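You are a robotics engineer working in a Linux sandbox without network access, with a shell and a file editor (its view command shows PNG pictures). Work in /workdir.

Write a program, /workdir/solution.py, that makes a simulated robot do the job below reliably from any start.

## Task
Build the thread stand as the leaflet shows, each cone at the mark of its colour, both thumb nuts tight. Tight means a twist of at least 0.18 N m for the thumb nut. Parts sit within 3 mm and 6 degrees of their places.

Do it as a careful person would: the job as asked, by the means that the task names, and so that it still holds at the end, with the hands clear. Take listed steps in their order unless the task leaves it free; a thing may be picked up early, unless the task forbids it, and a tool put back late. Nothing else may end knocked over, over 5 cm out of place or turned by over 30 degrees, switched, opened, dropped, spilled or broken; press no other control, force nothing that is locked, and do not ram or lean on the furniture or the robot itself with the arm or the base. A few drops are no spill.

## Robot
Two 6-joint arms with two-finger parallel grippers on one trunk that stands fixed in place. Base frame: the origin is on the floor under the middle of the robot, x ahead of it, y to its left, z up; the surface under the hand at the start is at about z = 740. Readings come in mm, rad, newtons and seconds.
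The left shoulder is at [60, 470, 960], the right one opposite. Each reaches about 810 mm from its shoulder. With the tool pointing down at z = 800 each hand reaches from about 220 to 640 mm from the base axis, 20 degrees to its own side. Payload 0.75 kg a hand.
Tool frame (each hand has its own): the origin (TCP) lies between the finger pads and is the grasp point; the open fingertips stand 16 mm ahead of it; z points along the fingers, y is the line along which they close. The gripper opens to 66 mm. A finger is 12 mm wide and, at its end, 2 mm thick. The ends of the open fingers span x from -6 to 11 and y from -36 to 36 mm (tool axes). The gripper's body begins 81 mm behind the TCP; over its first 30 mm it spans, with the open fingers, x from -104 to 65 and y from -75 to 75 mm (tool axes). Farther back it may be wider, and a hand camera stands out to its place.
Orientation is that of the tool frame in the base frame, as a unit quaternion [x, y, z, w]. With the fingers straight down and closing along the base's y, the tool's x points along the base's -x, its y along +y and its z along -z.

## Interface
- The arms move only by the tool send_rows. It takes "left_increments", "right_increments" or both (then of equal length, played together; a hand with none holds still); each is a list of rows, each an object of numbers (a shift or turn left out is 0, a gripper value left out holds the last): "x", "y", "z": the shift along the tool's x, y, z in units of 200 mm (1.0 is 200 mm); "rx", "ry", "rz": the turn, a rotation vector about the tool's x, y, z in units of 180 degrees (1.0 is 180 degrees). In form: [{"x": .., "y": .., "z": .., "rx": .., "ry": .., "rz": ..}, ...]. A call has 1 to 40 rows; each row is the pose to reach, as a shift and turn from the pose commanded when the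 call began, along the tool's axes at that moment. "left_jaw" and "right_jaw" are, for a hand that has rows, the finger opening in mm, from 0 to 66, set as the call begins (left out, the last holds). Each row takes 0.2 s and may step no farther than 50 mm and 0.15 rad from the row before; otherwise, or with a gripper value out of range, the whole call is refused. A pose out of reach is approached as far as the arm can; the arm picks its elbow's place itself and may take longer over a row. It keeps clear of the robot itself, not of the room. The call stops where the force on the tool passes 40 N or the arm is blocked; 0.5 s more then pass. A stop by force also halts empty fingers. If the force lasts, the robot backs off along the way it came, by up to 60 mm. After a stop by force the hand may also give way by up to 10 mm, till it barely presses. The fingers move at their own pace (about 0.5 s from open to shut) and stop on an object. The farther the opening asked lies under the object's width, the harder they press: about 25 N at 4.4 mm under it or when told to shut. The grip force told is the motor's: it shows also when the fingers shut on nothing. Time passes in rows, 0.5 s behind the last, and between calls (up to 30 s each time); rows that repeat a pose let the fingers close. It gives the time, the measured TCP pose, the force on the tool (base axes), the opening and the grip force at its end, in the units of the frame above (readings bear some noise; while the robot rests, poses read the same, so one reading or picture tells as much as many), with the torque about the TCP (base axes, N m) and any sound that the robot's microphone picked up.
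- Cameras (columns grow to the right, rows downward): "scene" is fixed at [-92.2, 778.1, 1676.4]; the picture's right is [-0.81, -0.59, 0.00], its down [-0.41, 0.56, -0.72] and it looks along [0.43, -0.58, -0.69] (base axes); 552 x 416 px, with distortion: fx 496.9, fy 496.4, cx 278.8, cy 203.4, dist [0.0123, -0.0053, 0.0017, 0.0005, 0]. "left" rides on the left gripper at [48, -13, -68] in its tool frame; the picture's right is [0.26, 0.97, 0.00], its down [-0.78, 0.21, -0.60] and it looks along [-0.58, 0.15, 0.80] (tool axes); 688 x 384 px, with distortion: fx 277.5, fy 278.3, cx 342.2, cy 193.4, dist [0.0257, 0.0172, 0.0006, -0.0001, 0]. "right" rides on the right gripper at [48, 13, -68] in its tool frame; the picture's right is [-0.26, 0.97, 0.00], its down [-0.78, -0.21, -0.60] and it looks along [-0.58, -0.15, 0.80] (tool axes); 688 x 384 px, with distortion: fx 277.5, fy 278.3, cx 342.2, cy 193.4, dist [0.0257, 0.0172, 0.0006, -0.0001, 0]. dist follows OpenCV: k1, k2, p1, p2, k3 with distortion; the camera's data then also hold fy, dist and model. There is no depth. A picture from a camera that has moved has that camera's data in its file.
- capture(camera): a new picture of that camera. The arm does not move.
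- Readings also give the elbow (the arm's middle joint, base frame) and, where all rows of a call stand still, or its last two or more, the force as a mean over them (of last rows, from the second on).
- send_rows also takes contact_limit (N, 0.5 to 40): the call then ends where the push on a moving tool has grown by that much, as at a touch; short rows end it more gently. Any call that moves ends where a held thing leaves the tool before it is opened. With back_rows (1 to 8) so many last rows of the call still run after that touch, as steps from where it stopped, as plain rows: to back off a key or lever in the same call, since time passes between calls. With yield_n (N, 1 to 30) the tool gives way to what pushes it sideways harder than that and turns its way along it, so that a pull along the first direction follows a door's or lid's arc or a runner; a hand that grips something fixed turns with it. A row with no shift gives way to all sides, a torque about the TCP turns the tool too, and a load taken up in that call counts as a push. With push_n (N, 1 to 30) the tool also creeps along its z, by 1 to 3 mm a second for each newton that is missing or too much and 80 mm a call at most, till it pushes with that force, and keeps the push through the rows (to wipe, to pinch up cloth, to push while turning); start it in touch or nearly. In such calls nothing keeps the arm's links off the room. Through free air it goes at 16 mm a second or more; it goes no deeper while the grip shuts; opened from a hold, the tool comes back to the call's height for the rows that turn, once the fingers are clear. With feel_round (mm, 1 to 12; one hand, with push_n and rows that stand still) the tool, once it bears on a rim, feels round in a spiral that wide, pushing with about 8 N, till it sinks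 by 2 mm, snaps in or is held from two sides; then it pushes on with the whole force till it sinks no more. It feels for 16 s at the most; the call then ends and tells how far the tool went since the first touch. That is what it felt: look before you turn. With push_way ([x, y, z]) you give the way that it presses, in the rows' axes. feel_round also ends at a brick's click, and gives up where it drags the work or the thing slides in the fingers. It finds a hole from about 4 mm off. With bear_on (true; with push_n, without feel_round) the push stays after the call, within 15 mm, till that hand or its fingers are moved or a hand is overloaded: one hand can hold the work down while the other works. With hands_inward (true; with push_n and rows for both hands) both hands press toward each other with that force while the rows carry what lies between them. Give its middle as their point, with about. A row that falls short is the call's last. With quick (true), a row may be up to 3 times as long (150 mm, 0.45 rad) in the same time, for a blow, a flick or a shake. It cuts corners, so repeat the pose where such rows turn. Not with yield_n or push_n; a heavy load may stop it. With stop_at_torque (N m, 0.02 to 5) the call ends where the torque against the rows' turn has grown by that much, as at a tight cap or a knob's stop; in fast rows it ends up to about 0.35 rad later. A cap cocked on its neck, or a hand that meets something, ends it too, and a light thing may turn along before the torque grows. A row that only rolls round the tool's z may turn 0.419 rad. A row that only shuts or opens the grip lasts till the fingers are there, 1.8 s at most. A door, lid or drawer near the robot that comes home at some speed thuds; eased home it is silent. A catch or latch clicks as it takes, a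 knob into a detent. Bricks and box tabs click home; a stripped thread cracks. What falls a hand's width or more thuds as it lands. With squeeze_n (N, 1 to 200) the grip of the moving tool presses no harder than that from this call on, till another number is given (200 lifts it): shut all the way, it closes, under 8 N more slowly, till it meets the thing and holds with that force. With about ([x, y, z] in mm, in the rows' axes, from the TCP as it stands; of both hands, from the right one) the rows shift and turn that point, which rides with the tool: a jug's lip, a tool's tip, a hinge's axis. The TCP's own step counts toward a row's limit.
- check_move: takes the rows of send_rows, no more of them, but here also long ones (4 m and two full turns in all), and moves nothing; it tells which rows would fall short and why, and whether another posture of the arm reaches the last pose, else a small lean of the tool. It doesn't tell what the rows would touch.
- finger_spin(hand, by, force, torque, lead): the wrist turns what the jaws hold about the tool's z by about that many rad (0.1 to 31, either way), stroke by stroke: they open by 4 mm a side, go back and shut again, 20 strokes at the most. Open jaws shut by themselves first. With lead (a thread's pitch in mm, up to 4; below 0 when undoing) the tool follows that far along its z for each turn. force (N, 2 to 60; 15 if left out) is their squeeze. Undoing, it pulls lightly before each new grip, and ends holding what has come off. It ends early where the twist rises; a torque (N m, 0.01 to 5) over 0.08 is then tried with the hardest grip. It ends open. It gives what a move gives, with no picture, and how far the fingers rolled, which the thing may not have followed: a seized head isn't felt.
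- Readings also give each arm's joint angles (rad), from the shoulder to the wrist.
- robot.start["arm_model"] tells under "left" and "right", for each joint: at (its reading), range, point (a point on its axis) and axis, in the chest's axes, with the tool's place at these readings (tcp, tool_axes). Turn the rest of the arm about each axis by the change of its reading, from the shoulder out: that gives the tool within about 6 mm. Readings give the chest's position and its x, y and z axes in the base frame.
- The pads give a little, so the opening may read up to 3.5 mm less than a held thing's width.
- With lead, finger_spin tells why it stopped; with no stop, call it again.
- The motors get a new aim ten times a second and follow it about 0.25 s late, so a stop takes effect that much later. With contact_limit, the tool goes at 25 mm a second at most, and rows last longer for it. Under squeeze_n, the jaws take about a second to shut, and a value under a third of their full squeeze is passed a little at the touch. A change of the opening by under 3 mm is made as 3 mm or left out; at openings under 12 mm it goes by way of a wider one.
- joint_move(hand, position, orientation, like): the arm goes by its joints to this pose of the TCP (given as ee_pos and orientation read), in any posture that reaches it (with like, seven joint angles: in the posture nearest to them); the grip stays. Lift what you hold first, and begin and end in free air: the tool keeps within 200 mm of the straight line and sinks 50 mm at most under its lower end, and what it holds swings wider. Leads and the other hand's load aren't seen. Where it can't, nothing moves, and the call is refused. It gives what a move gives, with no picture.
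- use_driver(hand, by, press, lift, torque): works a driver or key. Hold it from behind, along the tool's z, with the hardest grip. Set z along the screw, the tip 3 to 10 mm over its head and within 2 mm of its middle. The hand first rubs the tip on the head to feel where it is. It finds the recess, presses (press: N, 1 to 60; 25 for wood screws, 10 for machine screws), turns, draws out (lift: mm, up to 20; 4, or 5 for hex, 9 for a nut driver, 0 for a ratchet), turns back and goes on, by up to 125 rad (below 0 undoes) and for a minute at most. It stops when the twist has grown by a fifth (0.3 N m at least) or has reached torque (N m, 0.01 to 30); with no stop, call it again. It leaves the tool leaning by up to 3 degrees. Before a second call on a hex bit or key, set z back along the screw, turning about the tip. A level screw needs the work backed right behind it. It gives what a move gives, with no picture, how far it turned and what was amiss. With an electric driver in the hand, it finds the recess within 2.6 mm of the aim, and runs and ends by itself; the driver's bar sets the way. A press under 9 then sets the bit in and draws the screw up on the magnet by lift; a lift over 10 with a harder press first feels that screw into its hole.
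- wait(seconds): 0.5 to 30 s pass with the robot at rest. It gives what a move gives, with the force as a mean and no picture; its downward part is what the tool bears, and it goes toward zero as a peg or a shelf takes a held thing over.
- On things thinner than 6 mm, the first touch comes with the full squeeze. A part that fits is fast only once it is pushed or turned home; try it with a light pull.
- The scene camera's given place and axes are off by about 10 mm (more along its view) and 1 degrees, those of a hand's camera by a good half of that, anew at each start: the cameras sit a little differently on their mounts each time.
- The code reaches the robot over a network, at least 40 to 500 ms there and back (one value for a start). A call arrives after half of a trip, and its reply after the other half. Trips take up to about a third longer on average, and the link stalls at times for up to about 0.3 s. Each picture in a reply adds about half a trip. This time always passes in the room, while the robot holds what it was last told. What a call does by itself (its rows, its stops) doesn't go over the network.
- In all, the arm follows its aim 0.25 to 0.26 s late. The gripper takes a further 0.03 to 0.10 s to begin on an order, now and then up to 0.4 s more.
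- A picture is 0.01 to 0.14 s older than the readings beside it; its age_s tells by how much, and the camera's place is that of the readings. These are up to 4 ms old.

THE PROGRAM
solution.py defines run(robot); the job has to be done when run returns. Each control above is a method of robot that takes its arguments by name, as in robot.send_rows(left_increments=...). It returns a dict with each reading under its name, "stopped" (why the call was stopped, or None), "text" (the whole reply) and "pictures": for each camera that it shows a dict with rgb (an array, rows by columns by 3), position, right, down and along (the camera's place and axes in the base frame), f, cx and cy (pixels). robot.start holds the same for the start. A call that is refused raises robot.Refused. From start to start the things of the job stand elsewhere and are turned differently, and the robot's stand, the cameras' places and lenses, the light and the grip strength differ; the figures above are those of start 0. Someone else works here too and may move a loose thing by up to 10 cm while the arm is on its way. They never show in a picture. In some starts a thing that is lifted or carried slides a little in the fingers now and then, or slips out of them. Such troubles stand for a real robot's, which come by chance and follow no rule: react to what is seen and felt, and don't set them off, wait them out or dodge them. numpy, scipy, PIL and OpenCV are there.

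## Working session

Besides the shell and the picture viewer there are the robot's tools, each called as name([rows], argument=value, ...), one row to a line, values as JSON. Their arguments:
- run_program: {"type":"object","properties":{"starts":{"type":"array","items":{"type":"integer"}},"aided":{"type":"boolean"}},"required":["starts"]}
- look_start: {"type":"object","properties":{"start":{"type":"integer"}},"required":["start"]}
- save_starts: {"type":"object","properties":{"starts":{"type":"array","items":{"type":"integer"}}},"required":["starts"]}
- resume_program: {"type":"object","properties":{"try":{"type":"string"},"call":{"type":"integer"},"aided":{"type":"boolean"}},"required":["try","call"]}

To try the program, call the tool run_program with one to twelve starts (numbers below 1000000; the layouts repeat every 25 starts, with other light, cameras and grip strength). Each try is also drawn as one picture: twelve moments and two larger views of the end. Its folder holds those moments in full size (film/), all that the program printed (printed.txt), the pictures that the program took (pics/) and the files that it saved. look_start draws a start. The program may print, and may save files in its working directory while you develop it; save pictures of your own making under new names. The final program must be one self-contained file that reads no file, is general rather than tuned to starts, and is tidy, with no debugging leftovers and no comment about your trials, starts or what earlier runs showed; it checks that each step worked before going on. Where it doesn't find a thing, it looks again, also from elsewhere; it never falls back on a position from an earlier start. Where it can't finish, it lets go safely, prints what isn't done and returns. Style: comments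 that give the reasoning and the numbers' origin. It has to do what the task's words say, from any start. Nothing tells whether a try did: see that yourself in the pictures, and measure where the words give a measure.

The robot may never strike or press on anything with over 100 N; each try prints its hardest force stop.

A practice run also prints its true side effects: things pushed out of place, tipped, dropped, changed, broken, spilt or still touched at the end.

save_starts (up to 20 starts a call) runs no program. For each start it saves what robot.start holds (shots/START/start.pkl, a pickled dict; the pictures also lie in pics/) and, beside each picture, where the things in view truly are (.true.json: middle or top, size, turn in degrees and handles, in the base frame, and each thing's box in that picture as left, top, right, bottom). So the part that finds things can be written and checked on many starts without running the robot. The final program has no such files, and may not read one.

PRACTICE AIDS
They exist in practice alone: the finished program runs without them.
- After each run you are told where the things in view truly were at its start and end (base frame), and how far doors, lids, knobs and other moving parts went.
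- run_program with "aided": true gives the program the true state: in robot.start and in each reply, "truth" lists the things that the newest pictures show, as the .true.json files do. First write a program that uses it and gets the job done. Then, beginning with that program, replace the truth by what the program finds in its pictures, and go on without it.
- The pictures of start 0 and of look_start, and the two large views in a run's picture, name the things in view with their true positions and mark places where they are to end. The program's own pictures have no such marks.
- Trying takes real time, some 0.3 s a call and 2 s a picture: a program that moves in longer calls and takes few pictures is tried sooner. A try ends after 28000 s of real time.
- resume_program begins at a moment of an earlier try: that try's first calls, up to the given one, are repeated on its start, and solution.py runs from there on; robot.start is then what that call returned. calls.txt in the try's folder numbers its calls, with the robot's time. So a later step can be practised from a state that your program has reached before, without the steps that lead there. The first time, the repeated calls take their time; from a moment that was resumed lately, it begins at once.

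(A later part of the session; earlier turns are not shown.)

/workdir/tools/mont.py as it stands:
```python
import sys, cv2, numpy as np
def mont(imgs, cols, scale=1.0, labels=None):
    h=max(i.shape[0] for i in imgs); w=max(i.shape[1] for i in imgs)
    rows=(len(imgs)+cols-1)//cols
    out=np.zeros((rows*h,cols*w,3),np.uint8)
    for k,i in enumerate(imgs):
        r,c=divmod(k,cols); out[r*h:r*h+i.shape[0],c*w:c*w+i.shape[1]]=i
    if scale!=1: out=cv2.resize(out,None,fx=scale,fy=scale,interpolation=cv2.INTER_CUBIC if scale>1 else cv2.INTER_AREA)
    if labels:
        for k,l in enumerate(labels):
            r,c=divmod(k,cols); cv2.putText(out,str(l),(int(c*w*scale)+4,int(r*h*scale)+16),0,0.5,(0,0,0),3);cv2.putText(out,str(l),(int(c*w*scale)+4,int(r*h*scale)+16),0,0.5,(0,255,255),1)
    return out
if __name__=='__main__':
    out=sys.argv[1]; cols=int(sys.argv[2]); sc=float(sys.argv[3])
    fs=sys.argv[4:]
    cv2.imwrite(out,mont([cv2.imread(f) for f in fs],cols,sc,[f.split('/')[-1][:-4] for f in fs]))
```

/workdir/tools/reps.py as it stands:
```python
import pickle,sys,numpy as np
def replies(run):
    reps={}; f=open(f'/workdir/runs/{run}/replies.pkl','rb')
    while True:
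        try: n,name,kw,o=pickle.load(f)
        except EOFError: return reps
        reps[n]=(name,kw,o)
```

```bash
cd /workdir; cat src/j_job.py; cat tools/devrun.py; cat tools/mk.sh
```

```text
# ----------------------------------------------------------------------------
# The job: the leaflet's steps, and what to do when one of them fails.
# ----------------------------------------------------------------------------

SEAT = 16.3         # the height on the foot at which dishes and posts come to rest
STUD = POST_TOP - POST_SHOULDER
NUT_SHORT = 6.6     # a nut slides onto the stud's plain tip; this much is left to screw
MOST_SETBACKS, MOST_ACTIONS = 10, 160       # setbacks in a row; the job takes about 50 actions


class Span(Place):
    """The bar's place.  The posts have some play, so it is reckoned from where their tops are."""

    def __init__(self, foot, posts):
        super().__init__("the guide bar", BAR, foot, None, STUD)
        self.posts = posts

    def points(self, height):
        return np.array([apply((place.part or place).pose, height * UP) for place in self.posts])

    @staticmethod
    def level(left, right):
        return standing(*(left + right) / 2, np.arctan2(right[0] - left[0], left[1] - right[1]))

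    @property
    def pose(self):
        return self.level(*self.points(POST_SHOULDER))

    def gates(self, arm):
        """The studs need not be quite as far apart as the holes.  So the bar dips toward the arm, by
        nearly two taps' depth over its length: that end goes on first and can then draw its post along."""
        near = int(arm.side == "right")
        dip = turn(0, -0.95 * TAP / SOCKETS[near])

        def gate(end):
            hole = np.array([0, SOCKETS[end], 0])

            def entry(offset):
                tips = self.points(POST_TOP)
                tips[end, :2] += offset
                return pose(tips[end], self.level(*tips)[:3, :3] @ dip) @ pose(-hole)

            return hole, entry

        return [gate(near), gate(1 - near)]


class Job(Handler):
    def __init__(self, robot):
        super().__init__(robot)

        def on_foot(kind, sides, ys, seat, top, catch):
            return [Place(f"the {side} {kind.name}", kind, self.foot, pose((0, y, seat)), top - seat, catch)
                    for side, y in zip(sides, ys)]

        three, two = ("left", "middle", "right"), ("left", "right")
        dishes = on_foot(DISH, three, SPINDLES, SEAT, SPINDLE_TOP, 1.0)
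        holders = on_foot(HOLDER, three, SPINDLES, SEAT + HUB_TOP, SPINDLE_TOP, 1.0)
        posts = on_foot(POST, two, SOCKETS, SEAT, SOCKET_TOP, 1.8)
        self.cones = on_foot(CONE, three, SPINDLES, SEAT + 3, SPINDLE_TOP, 4.0)
        self.span = Span(self.foot, posts)
        self.nuts = [Place(f"the {side} {NUT.name}", NUT, self.bar, pose((0, y, BAR_TOP)), STUD - BAR_TOP, 1.0, NUT_SHORT)
                     for side, y in zip(two, SOCKETS)]
        # Within a step of the leaflet the tall parts go on from the right, away from the arm that brings them.
        self.steps = [dishes, holders, *([place] for place in posts[::-1] + self.cones[::-1]), [self.span], self.nuts]
        self.places = sum(self.steps, [])
        self.surveyed = self.nuts_out = False
        self.goals = []         # where the part in the hand is to go, once for each try

    def open_places(self):
        step = next((step for step in self.steps if not all(place.done for place in step)), [])
        return [place for place in step if not place.done]

    def loose(self, kind):
        return [part for part in self.known() if part.kind is kind and part.place not in self.places]

    def before(self, goal):
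        """Poses for the loose parts that will be on the stand by the time of this place."""
        earlier = [place for place in self.places[:self.places.index(goal)] if not place.part and place.kind is not goal.kind]
        return {part: place.pose for kind in HOLDS
                for part, place in zip(self.loose(kind), (place for place in earlier if place.kind is kind))}

    def cone_for(self, place):
        """Pairs the loose cones with the free marks so that the colours, as logarithms, differ least."""
        free, cones = [spot for spot in range(3) if not self.cones[spot].part], self.loose(CONE)
        for part, spot, points in ([(self.foot, spot, MARKS[spot] - (1, 0, 0)) for spot in free]
                                   + [(cone, 0, [(0, 0, 180), (40, 0, 60), (-40, 0, 60)]) for cone in cones]):
            if part.colour(spot) is None:
                self.inspect(apply(part.pose, points), self.random.uniform(150, 200), self.random.uniform(45, 60))
        colours = [self.foot.colour(spot) for spot in free] + [cone.colour() for cone in cones]
        if len(cones) < len(free) or any(colour is None for colour in colours):
            raise Trouble("the colours of cones and marks are not all seen")
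        unlike = cdist(*np.split(np.log(np.array(colours) + 15), 2), "sqeuclidean")
        order = min(itertools.permutations(range(len(free))), key=lambda order: np.trace(unlike[:, order]))
        return cones[order[free.index(self.cones.index(place))]]

    def direct(self, parts, places):
        """The best move of one of these parts to one of these places, with that place."""
        poses, rise = np.array([place.pose for place in places]), max((place.rise for place in places), default=0)
        options = [(move, place) for part in parts for move, place in zip(self.moves(part, poses, rise), places) if move]
        return max(options, key=lambda option: option[0].score, default=None)

    def toward(self, part, place, meanwhile=()):
        return self.relays(part, place.pose[None], place.rise, meanwhile)

    def aside(self, move):
        return move and (move, Place("a free spot", move.part.kind, None, move.goal))

    def bring_out_nut(self):
        """The nuts lie behind the foot, where the finished stand will bar the way.  Gives a
        move to a spot from which a hand can take one to its stud later, if needed."""
        later, nuts = self.before(self.nuts[0]), self.loose(NUT)
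        for place in self.nuts:
            with self.supposing(later):
                ready = self.direct(nuts, [place])
            if ready and ready[0].score > 9:
                nuts.remove(ready[0].part)
                continue
            move = best_of(move for nut in nuts for move in self.toward(nut, place, later))
            if move and move.score > (ready[0].score + 3 if ready else 0):
                return self.aside(move)
            if ready:
                nuts.remove(ready[0].part)
        with self.supposing(later):     # what is left can change hands later, if some hand can get at it
            nuts = [nut for nut in nuts if not self.direct([nut], self.nuts)]
        return self.aside(best_of(move for nut in nuts for place in self.nuts for move in self.toward(nut, place, later)))

    def clear_way(self, parts, places):
        """A move that takes a cone, or a small part, out of the way of these parts to these places."""
        options = []
        for other in self.loose(CONE) + self.loose(NUT) + self.loose(HOLDER):
            with self.without(other):
                if other in parts or not self.direct(parts, places):
                    continue
            goal = next(place for place in self.places if place.kind is other.kind and not place.part)
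            for move in self.toward(other, goal, self.before(goal)):
                with self.supposing({other: move.goal}):
                    then = self.direct(parts, places)
                if then:
                    move.score = min(move.score, then[0].score) + 0.2 * (move.score + then[0].score)
                    options.append(move)
        return self.aside(best_of(options))

    def shunt(self, parts, places):
        """A move of a part from its spindle to an open one that these parts
        cannot reach, if one of them can then take its place."""
        for old in self.places:
            if old.kind is places[0].kind and old.kind in (DISH, HOLDER) and old.part:
                with self.without(old.part):
                    then = self.direct(parts, [old])
                found = then and self.direct([old.part], places)
                if found:
                    found[0].score = min(found[0].score, then[0].score) - 3     # it takes one more fit
                    yield found

    def shelves(self, part, arms, sway=0.0):
        """The places where a part can wait upright."""
        if part.kind is BAR:
            return [Place("its rests", BAR, None, raised(self.rests.pose, REST_TOP))]
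        if part.kind is POST:
            slots = [Place("the rack", POST, self.rack, pose((x, 0, RACK_FLOOR)), RACK_LIFT - 16, 1.8) for x in RACK_SLOTS]
            return [slot for slot in slots if self.distance(apply(slot.pose, [100 * UP]), 30, [part])[0] > 10]
        return [Place("a free spot", part.kind, None, T) for T in self.spots(part, [arms], 120, 0, sway)]

    def righting(self, part, places):
        """A move that stands a fallen part up.  The hand can turn it by little more than a right angle,
        and not toward every side, so it may first have to be laid down another way round."""
        sway = 9 / max(2 * part.kind.radius, part.kind.high[2])     # let go, it tips home by 9 mm at most
        goals = [place for place in places if place.kind is POST is part.kind] + self.shelves(part, self.arms, sway)
        found = self.direct([part], goals)
        if found and found[0].score > 3 or not goals:
            return found
        poses = np.array([goal.pose for goal in goals[:16]])
        other = best_of(self.relays(part, poses, LIFT, (), part.kind.lies[1] * DEG, sway))
        if not found and (not other or other.score < 0):
            found = self.clear_way([part], goals[:16])
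        return self.aside(other) if other and (not found or other.score > found[0].score + 3) else found

    def next_move(self, places):
        kind = places[0].kind
        for part in self.known():
            found = part.fallen and part.kind in FALLEN_HOLDS and self.righting(part, places)
            if found:
                return found
        parts = [self.cone_for(places[0])] if kind is CONE else self.loose(kind)
        if kind is POST and not self.nuts_out:
            found = self.bring_out_nut()
            if found:
                return found
            self.nuts_out = True
        found = self.direct(parts, places)
        if found and found[0].score > 4:
            return found
        relays = [move for part in parts for place in places if kind not in (POST, BAR) for move in self.toward(part, place)]
        detours = [self.aside(best_of(relays)), *self.shunt(parts, places)]
        if not found and not any(detours):
            return self.clear_way(parts, places)
        # A tight grip is worth a detour if that is much better.
        return max(filter(None, [found, *detours]), key=lambda option: option[0].score + 4 * (option is found))

    def refuge(self, arm):
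        """Where to set down a load that cannot go on its place, so that it can be gripped anew."""
        part = arm.load
        beds = [Place("a free spot", part.kind, None, T) for tilt in part.kind.lies[:2][-1:]
                for T in self.spots(part, [[arm]], 200, tilt * DEG)]
        for places in (self.shelves(part, [arm]), beds):
            poses = np.array([place.pose for place in places]).reshape(-1, 4, 4)
            scores = self.rate(arm, part.kind, poses, inverse(part.local)[None], LIFT)[0][:, 0]
            scores -= np.linalg.norm((poses - part.pose)[:, :3, 3], axis=1) / 60
            if scores.max(initial=-np.inf) > -np.inf:
                return places[scores.argmax()]
        raise Trouble(f"there is no room for the {part.kind.name}")

    def seated(self, place):
        """Whether pictures show the part on its place, well within the 3 mm and 6 degrees allowed."""
        part, middle = place.part, place.kind.high[2] / 2 * UP
        for slant in (60, 45, 70):
            shot = self.inspect(apply(part.pose, part.kind.outline[::5] * (1.3, 1, 1) + 3 * UP),
                                150 + 1.2 * part.kind.high.max(), slant)
            if shot and part in shot.fits:
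                off = inverse(place.pose) @ part.pose
                return np.linalg.norm(apply(off, middle) - middle) < 2.4 and tilt_of(off) < 4.5 * DEG
        self.lose(part)
        raise Trouble(f"{place.name} is not seen on its place")

    def finish(self, place):
        """Checks a part that has been put on.  One that sits badly is taken up and put on again,
        twice at most: if it then still looks the same, the fault is likelier in the measuring."""
        if place.kind is NUT:
            self.tighten(place.part)
        if self.seated(place) or place.faults == 2:
            place.done, self.setbacks = True, 0
            return
        place.faults += 1
        again = place.kind is not NUT and self.direct([place.part], [place])
        if again:
            self.fetch(*again)

    def fetch(self, move, place):
        if place is self.span:      # the hand will not see both studs while it holds the bar
            for tip in place.points(POST_TOP):
                self.inspect([tip + 3 * UP], 190, 50, [move.arm])
        self.goals = [place, place]
        self.pick(move)

    def advance(self):
        """Takes the next action, going by the state of things alone."""
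        loaded, places = [arm for arm in self.arms if arm.load], self.open_places()
        if not self.surveyed:
            self.survey()
            self.surveyed = True
        if self.lost() and (not loaded or self.foot.lost):
            self.seek()
            for part in self.known():
                self.claim(part)
        if loaded:
            self.put(loaded[0], self.goals.pop() if self.goals and not self.foot.lost else self.refuge(loaded[0]))
        elif self.foot.lost or self.lost() and self.setbacks < 3:     # later it may come to light as others go
            raise Trouble(f"the {self.lost()[0].kind.name} is not found")
        elif any(place.part for place in places):
            self.finish(next(place for place in places if place.part))
        else:
            found = self.next_move(places)
            if not found:
                raise Trouble(f"no way is found to bring {places[0].name}")
            self.fetch(*found)

    def claim(self, part):
        """Whether a loose part is on an open place, or over its pin, and is then taken to sit there."""
        for place in self.open_places():
            off = (part.pose - place.pose)[:3, 3]
            if (place.kind is part.kind and not (place.part or part.place or part.fallen)
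                    and np.linalg.norm(off[:2]) < 4 and -5 < off[2] < place.rise + 25):
                self.seat(part, place)
                return True
        return False

    def withdraw(self, arm):
        """After a setback: takes stock of the fingers, and leaves the way the hand came in."""
        if arm.dropped():
            part, arm.load = arm.load, None
            if not self.claim(part):
                self.lose(part)
        if not arm.load and arm.gap < arm.opening - 3:
            arm.set_jaw(arm.opening)
        if arm.way_out is not None:
            goal, arm.way_out = pose(arm.way_out, arm.pose[:3, :3]), None
            arm.glide(goal, 5, free=False)
            self.look(arm)

    def attempt(self, action, *arguments):
        """Runs an action, and gets the hands clear if it fails."""
        try:
            action(*arguments)
        except (Trouble, self.left.robot.Refused) as trouble:
            print(f"Setback: {trouble}")
            self.setbacks += 1
            for arm in self.arms:
                with contextlib.suppress(Trouble, arm.robot.Refused):
                    self.withdraw(arm)

    def build(self):
        for _ in range(MOST_ACTIONS):
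            if self.open_places() and self.setbacks < MOST_SETBACKS:
                self.attempt(self.advance)
        for arm in self.arms * 3:
            if arm.load:
                self.attempt(lambda: self.put(arm, self.refuge(arm)))
            self.attempt(self.park, arm)
        left = [place.name for place in self.places if not place.done]
        print("Not done: " + ", ".join(left) if left else "The thread stand is built and both thumb nuts are tight.")
        for place in self.places:
            if place.done and place.faults == 2:
                print(f"It is not certain that {place.name} sits right.")


def run(robot):
    Job(robot).build()


# ============================ development wrapper ============================
exec(open('/workdir/tools/devlib.py').read())
import os, traceback
_LOG=open('log.txt','w',buffering=1)
def say(*a): print(*a,file=_LOG)
class _Rec:
    def __init__(s,r,n=0): s._r=r; s.start=r.start; s.Refused=r.Refused; s.n=n; s.last=r.start; s.t=0; s.f=open('replies.pkl','wb'); s.truth={}; s.seen=[]; s._save('start',{},r.start)
    def _save(s,name,kw,o):
        pickle.dump((s.n,name,kw,{k:({c:{a:b for a,b in p.items() if a!='rgb'} for c,p in v.items()} if k=='pictures' else v) for k,v in o.items()}),s.f); s.f.flush()
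    def __getattr__(s,name):
        if name.startswith('_'): raise AttributeError(name)
        f=getattr(s._r,name)
        def g(**kw):
            o=f(**kw); s.n+=1; s.t=o.get('time_s',s.t); s._save(name,kw,o)
            if name=='capture':
                s.truth=o.get('truth') or []; s.seen=s.truth+[t for t in s.seen if all(u['name']!=t['name'] or np.linalg.norm(np.subtract(u['centre'],t['centre']))>25 for u in s.truth)][:25]
            else: s.last=o
            extra=[l for l in o['text'].split('\n') if not l.startswith(('time_s','left_','right_','chest','left joints','right joints','taken'))]
            if extra or o['stopped']: say(f'   #{s.n} {name}:',o['stopped'],extra)
            return o
        return g
    def __getstate__(s): return {}
def _wrap(cls,name,before=None,after=None):
    f=getattr(cls,name)
    def g(self,*a,**k):
        c=before(self,*a,**k) if before else None
        r=f(self,*a,**k)
        if after: after(self,r,c,*a,**k)
        return r
    setattr(cls,name,g)
def _tag(): return f'#{_R.n} t{_R.t:.0f}'
def _glide(arm,r,c,goal,step=8,**k):
    pt=arm.load.local[:3,3] if arm.load else np.zeros(3); m=arm.miss(goal,pt); z=apply(goal,pt)[2]
    say(f'   {_tag()} {arm.side[0]} glide z{z-740:.1f} miss {m} rot {untwist(inverse(goal)@arm.pose)[3:]/DEG} F {arm.force} g{arm.gap} lag {((arm.q-arm.aim)*1000).round().astype(int)}',r or '')
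_wrap(Arm,'glide',after=_glide)
def _follow_b(arm,path,free=True,hold=0):
    if len(path)==1 and hold: return arm.q.copy(),path[0]-arm.q
def _follow(arm,r,c,path,free=True,hold=0):
    if c and _INTAP: say(f'      trim asked {(c[1]*1000).round(1)} got {((arm.q-c[0])*1000).round(1)}')
    if _INTIGHT and not free: say(f'      turn n{len(path)} T {arm.torque[2]:.2f} F {arm.force} g{arm.gap}')
_INTAP=[]; _INTIGHT=[]
_wrap(Arm,'follow',before=_follow_b,after=_follow)
def _tap(arm,r,c,goal,point,within): _INTAP.clear(); say(f'   {_tag()} TAP beside {r} ended {arm.miss(goal,point)} F {arm.force}')
_wrap(Arm,'tap',before=lambda *a:_INTAP.append(1),after=_tap)
_wrap(Hunt,'failed',before=lambda s,o: say('   FAILED',np.array(o).ravel()))
_wrap(Handler,'tighten',before=lambda s,n:(_INTIGHT.append(1),say(f'{_tag()} TIGHTEN')),after=lambda *a:_INTIGHT.clear())
_wrap(Handler,'stroke',after=lambda s,r,c,*a: say('   stroke',len(r),'lean',180-tilt_of(r[0])/DEG))
def _seated(s,r,c,place):
    off=inverse(place.pose)@place.part.pose; m=place.kind.high[2]/2*UP; say(f'{_tag()} SEATED {place.name} {r} off {apply(off,m)-m} tilt {tilt_of(off)/DEG:.1f}')
_wrap(Job,'seated',after=_seated)
_wrap(Job,'cone_for',after=lambda s,r,c,place: say('   COLOURS marks',[s.foot.colour(k) for k in range(3)],'cones',[c.colour() for c in s.of(CONE)],'chosen',r.colour()))
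_wrap(World,'lose',before=lambda s,p: say('   LOSE',p.kind.name))
_wrap(Job,'withdraw',before=lambda s,arm: arm is s.left and (_INTAP.clear(),_INTIGHT.clear(),say(f'{_tag()} SETBACK',sys.exc_info()[1])))
_wrap(Arm,'set_jaw',after=lambda arm,r,c,*a,**k: say(f'   {_tag()} {arm.side[0]} jaw {a} -> {arm.gap} f{arm.grip_force} F {arm.force}'))
_wrap(Handler,'travel',before=lambda s,*a,**k:(time.process_time(),_R.t),after=lambda s,r,c,arm,T,*a,**k: say(f'  {_tag()} {arm.side[0]} travel {T[:3,3].round()} miss {arm.miss(T,np.zeros(3))} cpu {time.process_time()-c[0]:.1f} dur {_R.t-c[1]:.1f}'))
_wrap(Handler,'pick',before=lambda s,m,*a,**k: say(f'{_tag()} PICK {m.part.kind.name} at {m.part.pose[:3,3].round()} by {m.arm.side} lean {180-tilt_of(m.part.pose@m.grip)/DEG:.0f} score {m.score:.1f}'))
_wrap(Handler,'put',before=lambda s,arm,place,*a,**k: say(f'{_tag()} PUT {place.name} at {place.pose[:3,3].round()}'))
def _shoot(s,shot,c,*a,**k): shot.n=_R.n; shot.rejected={}; _SHOTS.append(shot)
_SHOTS=[]
_wrap(World,'shoot',after=_shoot)
def _measure(shot,fit,c,kind,*a):
    shot.lastfit=fit
_wrap(Shot,'measure',after=_measure)
def _match(s,r,c,shot,part):
    if not r and getattr(shot,'lastfit',None): shot.rejected[part]=shot.lastfit
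_wrap(World,'match',after=_match)
def _flush():
    os.makedirs('ov',exist_ok=True)
    for sh in _SHOTS: cv2.imwrite(f'ov/{sh.n:04d}.jpg',overlay(sh),[cv2.IMWRITE_JPEG_QUALITY,92])
    _SHOTS.clear()
def _look_b(s,arm,*a,**k): return {p:(p.local.copy(),p.pose) for p in s.parts},time.process_time()
def _look(s,shot,c,arm,*a,**k):
    t=''
    for p in s.parts:
        d=untwist(inverse(c[0][p][0])@p.local); f=shot.fits.get(p)
        if p is arm.load or p is s.foot and f or np.abs(d[:3]).max()>.7 or p in shot.missed:
            g=f or shot.rejected.get(p)
            t+=f' {p.kind.name[:5]}'+('*' if p is arm.load else '')+(f'[{100*g.support:.0f}/{g.amount:.0f}]' if g else '')+('MISS' if p in shot.missed else '')+('LOST' if p.lost else '')+(f'{d[:3].round(1)}{(d[3:]/DEG).round(1)}' if np.abs(d[:3]).max()>.15 else '')
    say(f'  {_tag()} {arm.side[0]} look cpu {time.process_time()-c[1]:.1f}:{t}'); _flush()
_wrap(World,'look',before=_look_b,after=_look)
def _survey(s,*a,**k):
    _flush(); say('leaflet',s.leaflet.pose[:3,3],'zeros',[(a.zeros*1000).round() for a in s.arms])
    st=int(os.getcwd().split('start')[-1])%25
    if st<20: report(s,truth_of(st),say)
_wrap(Handler,'survey',after=_survey)
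def _near(p):
    c=[t for t in _R.seen if NAMES.get(t['name']) is p.kind]; m=apply(p.pose,p.kind.middle)
    t=min(c,key=lambda t:np.linalg.norm(t['centre']-m),default=None)
    return f"belief {m.round()} tilt {tilt_of(p.pose)/DEG:.0f} truth "+(f"{t['centre']} tilt {t['tilt']}" if t else '-')
_wrap(Tracer,'recover',after=lambda s,r,c,p,T: say(f'{_tag()} RECOVER {p.kind.name} {_near(p)}'))
_wrap(Tracer,'trace',before=lambda s:time.process_time(),after=lambda s,r,c: (r or s.lost()) and say(f'  {_tag()} trace cpu {time.process_time()-c:.1f} hints',[h.mean(0).round().tolist() for h in r[:3]]))
_wrap(Tracer,'bear_out',after=lambda s,r,c,k,T: r[0]>.3 and say(f'     bear {r[0]:.2f} {apply(r[1],k.middle).round()} tilt {tilt_of(r[1])/DEG:.0f}'))
_wrap(Job,'next_move',before=lambda s,p:time.process_time(),after=lambda s,r,c,p: r and say(f'  plan cpu {time.process_time()-c:.1f} {r[0].part.kind.name} {_near(r[0].part)} -> {r[1].name} {r[1].pose[:3,3].round()} tilt {tilt_of(r[1].pose)/DEG:.0f}'))
def _dump(s,path):
    os.makedirs(os.path.dirname(path),exist_ok=True)
    class P(pickle.Pickler):
        def persistent_id(_,o): return ('kind',o.name) if isinstance(o,Kind) else ('robot',) if isinstance(o,_Rec) else ('class',o.__name__) if isinstance(o,type) and globals().get(o.__name__) is o else None
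    keep=s.open_view
    if path[0]=='l': s.open_view={}
    P(open(path,'wb')).dump(s); s.open_view=keep
def _checkpoint(s,*a,**k): _dump(s,f'ck/{_R.n:04d}.pkl'); say(f'== checkpoint {_R.n}')
_wrap(World,'look',before=lambda s,arm,*a,**k:_dump(s,f'lk/{_R.n+1:04d}.pkl'))
_wrap(Job,'advance',before=_checkpoint)
def _restore(path,robot):
    kinds={k.name:k for k in globals().values() if isinstance(k,Kind)}
    class U(pickle.Unpickler):
        def persistent_load(_,i): return kinds[i[1]] if i[0]=='kind' else robot if i[0]=='robot' else globals()[i[1]]
    return U(open(path,'rb')).load()
_plain_run=run
def run(robot):
    global _R
    st=os.getcwd().split('start')[-1]; cfg=json.load(open('/workdir/resume.json')).get(st) if os.path.exists('/workdir/resume.json') and 'arm_model' not in robot.start or robot.start.get('time_s',1)>0 else None
    _R=_Rec(robot,cfg[1] if cfg else 0); t0=time.time()
    try:
        if cfg:
            job=_restore(f'/workdir/runs/{cfg[0]}/ck/{cfg[1]:04d}.pkl',_R)
            if os.path.exists('/workdir/tools/hook.py'): exec(open('/workdir/tools/hook.py').read(),globals()); hook(job)
            else: job.build()
        else: _plain_run(_R)
    except BaseException:
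        say(traceback.format_exc()); print(traceback.format_exc()[-300:])
    _flush(); print(f'calls {_R.n} sim {_R.t:.0f} real {time.time()-t0:.0f} cpu {time.process_time():.0f}')
#!/bin/bash
# mk.sh [final]: builds solution.py from src/
cd /workdir
python - "$1" <<'P'
import glob,sys
s='\n\n\n'.join(open(f).read().strip('\n') for f in sorted(glob.glob('src/*.py')))+'\n'
if sys.argv[1]!='final': s+=open('tools/devrun.py').read()
open('solution.py','w').write(s); compile(s,'solution.py','exec'); print(len(s.split('\n')),'lines')
P
```

```bash
cd /workdir; ls tools; cat tools/ckload.py; cat tools/offmap.py; cat tools/devlib.py; ls runs
```

```text
__pycache__
base.py
batch.py
boxes.py
cal.py
ckload.py
dev.py
devlib.py
devrun.py
dims.py
e1.py
e2.py
e3.py
e4.py
episodes.py
exp1.py
exp2.py
exp3.py
fakesim.py
fit_fingers.py
fit_fingers2.py
fit_fingers3.py
fric.py
ident.py
ident2.py
layouts.py
mk.sh
mont.py
off.py
offdrop.py
offfix.py
offhold.py
offlib.py
offmap.py
offplan.py
offright.py
offsurvey.py
offtrace.py
reheld.py
reps.py
sfm.py
showhold.py
snaps.py
sub.py
viewhold.py
import glob,pickle,sys,time,json,os
for f in sorted(glob.glob('/workdir/src/[a-z]_*.py')): exec(open(f).read())
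exec(open('/workdir/tools/devlib.py').read())
def restore(path,robot=None):
    kinds={k.name:k for k in globals().values() if isinstance(k,Kind)}
    class U(pickle.Unpickler):
        def persistent_load(_,i): return kinds[i[1]] if i[0]=='kind' else robot if i[0]=='robot' else globals()[i[1]]
    return U(open(path,'rb')).load()
exec(open('/workdir/tools/reps.py').read())
_RC={}
def load_shot(run,n,w=None):
    """the world just before look n, and that shot"""
    if run not in _RC:
        reps=replies(run); pics=[p for p in sorted(glob.glob(f'/workdir/runs/{run}/pics/*.png'),key=lambda p:int(os.path.basename(p).split('_')[0])) if not os.path.basename(p).startswith('000')]
        _RC[run]=reps,dict(zip([k for k in sorted(reps) if reps[k][0]=='capture'],pics))
    reps,pics=_RC[run]; w0=restore(f'/workdir/runs/{run}/lk/{n:04d}.pkl'); side=reps[n][1]['camera']; arm=getattr(w0,side)
    pic=dict(reps[n][2]['pictures'][side]); pic['rgb']=cv2.imread(pics[n])[:,:,::-1]
    sh=Shot(arm,arm.q,w0.other(arm),View(pic)); sh.mask_fingers(); sh.n=n; sh.truth=reps[n][2].get('truth')
    if w: sh.arm=getattr(w,side)
    return w or w0,sh
import sys
_me=__name__; __name__='lib'; exec(open('/workdir/tools/offfix.py').read()); __name__=_me
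def draw(w,p,label):
    im=np.full((290,380,3),255,np.uint8); px=lambda P:np.c_[(w.leaflet.pose[1,3]+560-P[:,1])/2.2,(850-P[:,0])/2.2].round().astype(np.int32)
    items=[]
    for o,T,sh in [(o,o.pose,o.kind.shape) for o in w.parts]+[(None,w.leaflet.pose,SURROUNDINGS)]:
        for b in sh.boxes+sh.drums:
            s=Shape(); (s.boxes if len(b)==2 else s.drums).append(b); C=apply(T,s.corners()); items.append((C[:,2].max(),o,C))
    for z,o,C in sorted(items,key=lambda i:i[0]+500*(i[1] is p)):
        g=int(np.clip(225-(z-740)*.7,20,255)); cv2.fillConvexPoly(im,cv2.convexHull(px(C)),(0,0,255) if o is p else (g,g,g))
    cv2.circle(im,tuple(px(p.pose[None,:3,3])[0]),3,(255,0,0),-1); cv2.putText(im,label,(150,14),0,.5,(0,160,0),2); cv2.rectangle(im,(0,0),(379,289),(0,0,0))
    return im
if __name__=='__main__':
    ims=[]
    for st,n in cases('',sys.argv[1:]):
        w,p=case(st,n); ims.append(draw(w,p,f'{st}.{n} t{tilt_of(p.pose)/DEG:.0f}'))
    cv2.imwrite('/workdir/v/a.png',mont(ims,4))
import sys,json,pickle,time
sys.path.insert(0,'/workdir/tools')
from mont import mont
np.set_printoptions(precision=2, suppress=True, linewidth=170)
NAMES={'thread stand foot':FOOT,'square post':POST,'cone dish':DISH,'cone holder':HOLDER,'thumb nut':NUT,'binding thread cone':CONE,'thread guide bar':BAR}
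def truth_of(st):
    tr={}
    for c in ['scene','left','right']:
        for x in json.load(open(f'/workdir/shots/{st}/pics/000_{c}.true.json'))['things']: tr[tuple(x['centre'])]=x
    return list(tr.values())
def true_pose(t): return standing(*t['centre'][:2],t['foot_top_z'][0],0. if NAMES[t['name']].round else (t['yaw']+90)*DEG)
def report(w,truth,out=print):
    s=''
    for p in w.parts:
        c=[true_pose(t) for t in truth if NAMES.get(t['name']) is p.kind]
        if p.lost: s+=f' {p.kind.name}:LOST'
        elif c:
            d=min((p.pose[:3,3]-T[:3,3] for T in c),key=np.linalg.norm); s+=f' {p.kind.name[:4]}:{d[0]:.1f},{d[1]:.1f}'
    out(s)
def overlay(shot):
    im=np.clip(shot.view.rgb,0,255).astype(np.uint8)[:,:,::-1].copy()
    for part,f in list(shot.fits.items())+list(getattr(shot,'rejected',{}).items()):
        ok=shot.fits.get(part) is f
        for p,w in zip(f.samples.uv,f.found): cv2.circle(im,tuple((p*16).astype(int)),11,((255,0,0) if ok else (0,160,0)) if w>.4 else (0,0,255),-1,cv2.LINE_AA,4)
        c=np.clip(np.median(f.samples.uv,0),(0,10),(640,380)).astype(int)
        for col,th in(((0,0,0),3),((0,255,255) if ok else (80,80,255),1)): cv2.putText(im,'%d/%d'%(100*f.support,f.amount),tuple(c+8),0,0.38,col,th,cv2.LINE_AA)
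    return im
def zoom(shot,part,size=440,fit=None,plain=False):
    f=fit or shot.fits[part]; uv=f.samples.uv; c=(uv.min(0)+uv.max(0))/2; h=max(np.ptp(uv,axis=0).max()/2+12,20); k=size/2/h
    M=np.array([[k,0,size/2-k*c[0]],[0,k,size/2-k*c[1]]]); im=cv2.warpAffine(np.clip(shot.view.rgb*shot.view.gain,0,255).astype(np.uint8)[:,:,::-1],M,(size,size),flags=cv2.INTER_CUBIC)
    if not plain:
        for p,w in zip(uv@M[:,:2].T+M[:,2],f.found): cv2.circle(im,tuple((p*16).astype(int)),20,(255,0,0) if w>.4 else (255,0,255),-1,cv2.LINE_AA,4)
    return im
002_start1
003_start1
004_start0
005_start0
005_start2
005_start5
005_start8
006_start0
006_start3
006_start8
007_start0
007_start8
008_start1
008_start3
008_start5
009_start1
010_start1
010_start5
011_start3
011_start9
012_start0
012_start3
012_start9
013_start9
014_start9
015_start9
016_start3
016_start9
017_start1
017_start2
017_start5
017_start6
017_start7
017_start9
018_start0
018_start1
018_start2
018_start3
018_start4
018_start5
019_start0
020_start0
020_start10
020_start11
020_start12
020_start13
020_start16
020_start3
020_start4
020_start5
020_start7
020_start8
020_start9
```

```bash
cd /workdir; cat tools/offsurvey.py; cat tools/reps.py; cat tools/sub.py; head -40 runs/020_start16/log.txt | cut -c1-260
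```

```text
# replays the survey pictures of runs through the present perception code
import glob,pickle,sys,time,json,os
for f in sorted(glob.glob('/workdir/src/[a-z]_*.py')): exec(open(f).read())
exec(open('/workdir/tools/devlib.py').read())
def replies(run):
    f=open(f'/workdir/runs/{run}/replies.pkl','rb'); out=[]
    while True:
        try: out.append(pickle.load(f))
        except EOFError: break
    files=sorted(glob.glob(f'/workdir/runs/{run}/pics/*.png')); files=[f for f in files if not os.path.basename(f).startswith('000_')]
    for n,name,kw,o in out:
        if name=='capture' and files: o['pictures'][kw['camera']]['file']=files.pop(0)
    return out
class Fake:
    def __init__(s,start): s.start=start
    def capture(s,camera): return {'pictures':{camera:dict(s.pic,rgb=cv2.imread(s.pic['file'])[:,:,::-1])}}
def survey(run,verbose=False,count=8):
    log=replies(run); r=Fake(log[0][3]); w=World(r); shots=[]
    _c=World.confirm
    def conf(s,shots,kind,T,cov):
        r=_c(s,shots,kind,T,cov); print(f'{kind.name[:6]}({T[0,3]:.0f},{T[1,3]:.0f},{yaw_of(T)/DEG:.0f}):{r[0]:.2f}',end=' '); return r
    if verbose: World.confirm=conf
    for n,name,kw,o in log[1:]:
        if name=='capture':
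            r.pic=o['pictures'][kw['camera']]; shots.append(w.shoot(getattr(w,kw['camera']),True))
            if len(shots)==count: break
        else:
            for a in w.arms: a.read(o)
    for a in w.arms: assert any(w.anchor(s) for s in shots if s.arm is a)
    for s in shots: w.match(s,w.foot); w.match(s,w.leaflet)
    w.find(shots); w.refilter(shots); World.confirm=_c
    return w,shots
if __name__=='__main__':
    for run in sys.argv[2:]:
        t=time.time(); w,shots=survey(run,sys.argv[1]=='v'); print('\n'+run,'%.0fs'%(time.time()-t),'leaflet',w.leaflet.pose[:2,3],end='')
        report(w,truth_of(int(run.split('start')[1])%25))
        print([[int(v) for v in c] if c is not None else None for c in [w.foot.colour(k) for k in range(3)]+[p.colour() for p in w.of(CONE)]])
    cv2.imwrite('/workdir/v/a.png',mont([overlay(s) for s in shots[:4]],2,1))
import pickle,sys,numpy as np
def replies(run):
    reps={}; f=open(f'/workdir/runs/{run}/replies.pkl','rb')
    while True:
        try: n,name,kw,o=pickle.load(f)
        except EOFError: return reps
        reps[n]=(name,kw,o)
def sub(path,*pairs):
    path='/workdir/'+path; s=open(path).read()
    for a,b in pairs:
        if isinstance(a,tuple):
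            assert s.count(a[0])==1,(path,a[0],s.count(a[0])); i=s.index(a[0]); j=s.index(a[1],i) if a[1] else len(s); s=s[:i]+b+s[j:]
        else:
            assert s.count(a)==1,(path,a,s.count(a)); s=s.replace(a,b)
    open(path,'w').write(s)
== checkpoint 0
  #2 t4 r travel [ 250. -400. 1040.] miss [ 0.1 -0.2  0.2] cpu 0.2 dur 4.3
  #4 t10 l travel [ 300.  200. 1080.] miss [0.6 0.2 2.3] cpu 0.2 dur 5.5
  #6 t13 l travel [ 420.  140. 1060.] miss [ 1.   0.6 -0.6] cpu 0.1 dur 2.8
  #8 t16 l travel [ 440.  420. 1070.] miss [0.5 0.2 2.8] cpu 0.1 dur 3.6
  #10 t19 l travel [ 270.  450. 1080.] miss [ 0.9  0.9 -0.6] cpu 0.1 dur 2.6
  #12 t22 l travel [ 250.  560. 1060.] miss [-0.1 -0.2  0.1] cpu 0.1 dur 2.7
  #13 t27 r travel [ 400. -100. 1040.] miss [-0.6  1.4 -1.1] cpu 0.2 dur 5.6
  #15 t30 r travel [ 270.  -40. 1080.] miss [-1.8 -0.1 -1.8] cpu 0.1 dur 2.5
  #17 t33 r travel [ 400. -220. 1050.] miss [ 0.5 -0.6  3.9] cpu 0.1 dur 3.2
  #19 t35 r travel [ 270. -260. 1060.] miss [-0.8 -1.3 -0.8] cpu 0.1 dur 2.4
  #21 t38 r travel [ 250. -400. 1040.] miss [ 0.6 -0.3 -0.1] cpu 0.1 dur 2.7
leaflet [643.04 105.65 740.  ] zeros [array([-5.,  2.,  8.,  9., 35.,  3.]), array([ 17.,   4.,  -3., -35., -18., -33.])]
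 foot:-5.8,7.4 cone:-5.2,7.9 cone:-5.3,8.2 cone:-4.6,7.8 post:-6.7,7.9 post:-0.9,4.7 bar:-5.9,-10.3 dish:-4.2,-9.8 dish:-4.3,-7.4 dish:-4.1,-8.4 hold:-6.1,7.8 hold:-3.7,-7.5 hold:-5.6,6.5 thum:-5.5,7.2 thum:-3.8,-8.0
  plan cpu 0.3 dish belief [ 471. -227.  750.] tilt 0 truth [475.0, -219.0, 750.0] tilt 0 -> the middle dish [423.  89. 756.] tilt 0
#21 t38 PICK dish at [ 471. -227.  740.] by right lean 30 score 12.0
   #22 t55 r jaw (44,) -> 44.0 f0.0 F [ 0.7  1.1 -0.1]
  #23 t61 r travel [ 479. -199.  811.] miss [-0.81  0.88  1.84] cpu 0.4 dur 6.2
  #24 t61 r look cpu 0.2:
   #25 t63 r glide z39.1 miss [0.43 0.15 2.09] rot [-0.12  0.16  0.24] F [ 5.6  4.  -2.2] g44.0 lag [ 3 47  1  7  3 -1] 
  #26 t63 r look cpu 0.1:
   #27 t65 r glide z27.6 miss [ 1.28 -0.91  1.24] rot [-0.31  0.03  0.18] F [ 3.8  3.1 -0.7] g44.0 lag [ 2 33  2  3  0 -1] 
   #28 t66 r glide z23.3 miss [-0.83  0.57  0.07] rot [0.21 0.31 0.08] F [1.6 1.4 1. ] g44.0 lag [ 3  3  6  4 -2 -1] 
   #29 t67 r jaw (0,) -> 20.5 f32.9 F [2.7 1.1 4.4]
   #30 t69 r glide z25.0 miss [-0.81 -1.58 -1.68] rot [ 0.35 -0.33 -0.08] F [ 2.1  1.6 -2.2] g20.5 lag [ 1 54  1  6 -3  0] 
  #31 t69 r look cpu 0.2: dish*[79/22][-0.1 -0.2  0.1][0. 0. 0.]
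== checkpoint 31
#31 t69 PUT the middle dish at [423.  89. 756.]
  #33 t77 r travel [422.  87. 900.] miss [-1.2   1.23 -1.09] cpu 0.2 dur 7.8
   LOSE holder
   LOSE thumb nut
  #34 t77 r look cpu 0.5: cone[49/11][-1.7 -5.8 -0. ][-0.  0. -0.] dish*[71/21] holdeMISSLOST thumb[13/9]MISSLOST[ 0.2  0.  -0. ][ 0. -0.  0.]
   #35 t79 r glide z124.0 miss [0.59 1.11 3.75] rot [-0.22 -0.08  0.08] F [ 4.5  6.9 -0.1] g20.5 lag [  2  58 -19  -1  23   8] 
      trim asked [-0.2  0.   0.   0.   3.4  0. ] got [-1.5 -5.  24.  -0.3 -4.3 -3.1]
      trim asked [  1.5   0.  -15.    0.    0.    0. ] got [  0.7   2.5 -24.4   0.9   3.9  -5.3]
      trim asked [0.6 7.8 0.  0.  4.  0. ] got [ 1.3  5.1  5.9 -0.8  7.3  1.6]
      trim asked [-0.5  0.  -8.8  0.   0.   0. ] got [ -0.2  10.  -28.   -1.9  11.2   2.4]
      trim asked [-0.   0.   0.   0.   5.7  0. ] got [-0.9 -0.  13.7  0.7  0.5 -1.4]
      trim asked [ 0.8  0.  -7.3  0.   0.   0. ] got [-0.5 -1.9 -4.2  4.5  4.1 -2.6]
      trim asked [ 0.1  0.   0.   0.  -7.1  0. ] got [  1.6   1.5  -6.8  -2.7 -12.4   2. ]
```

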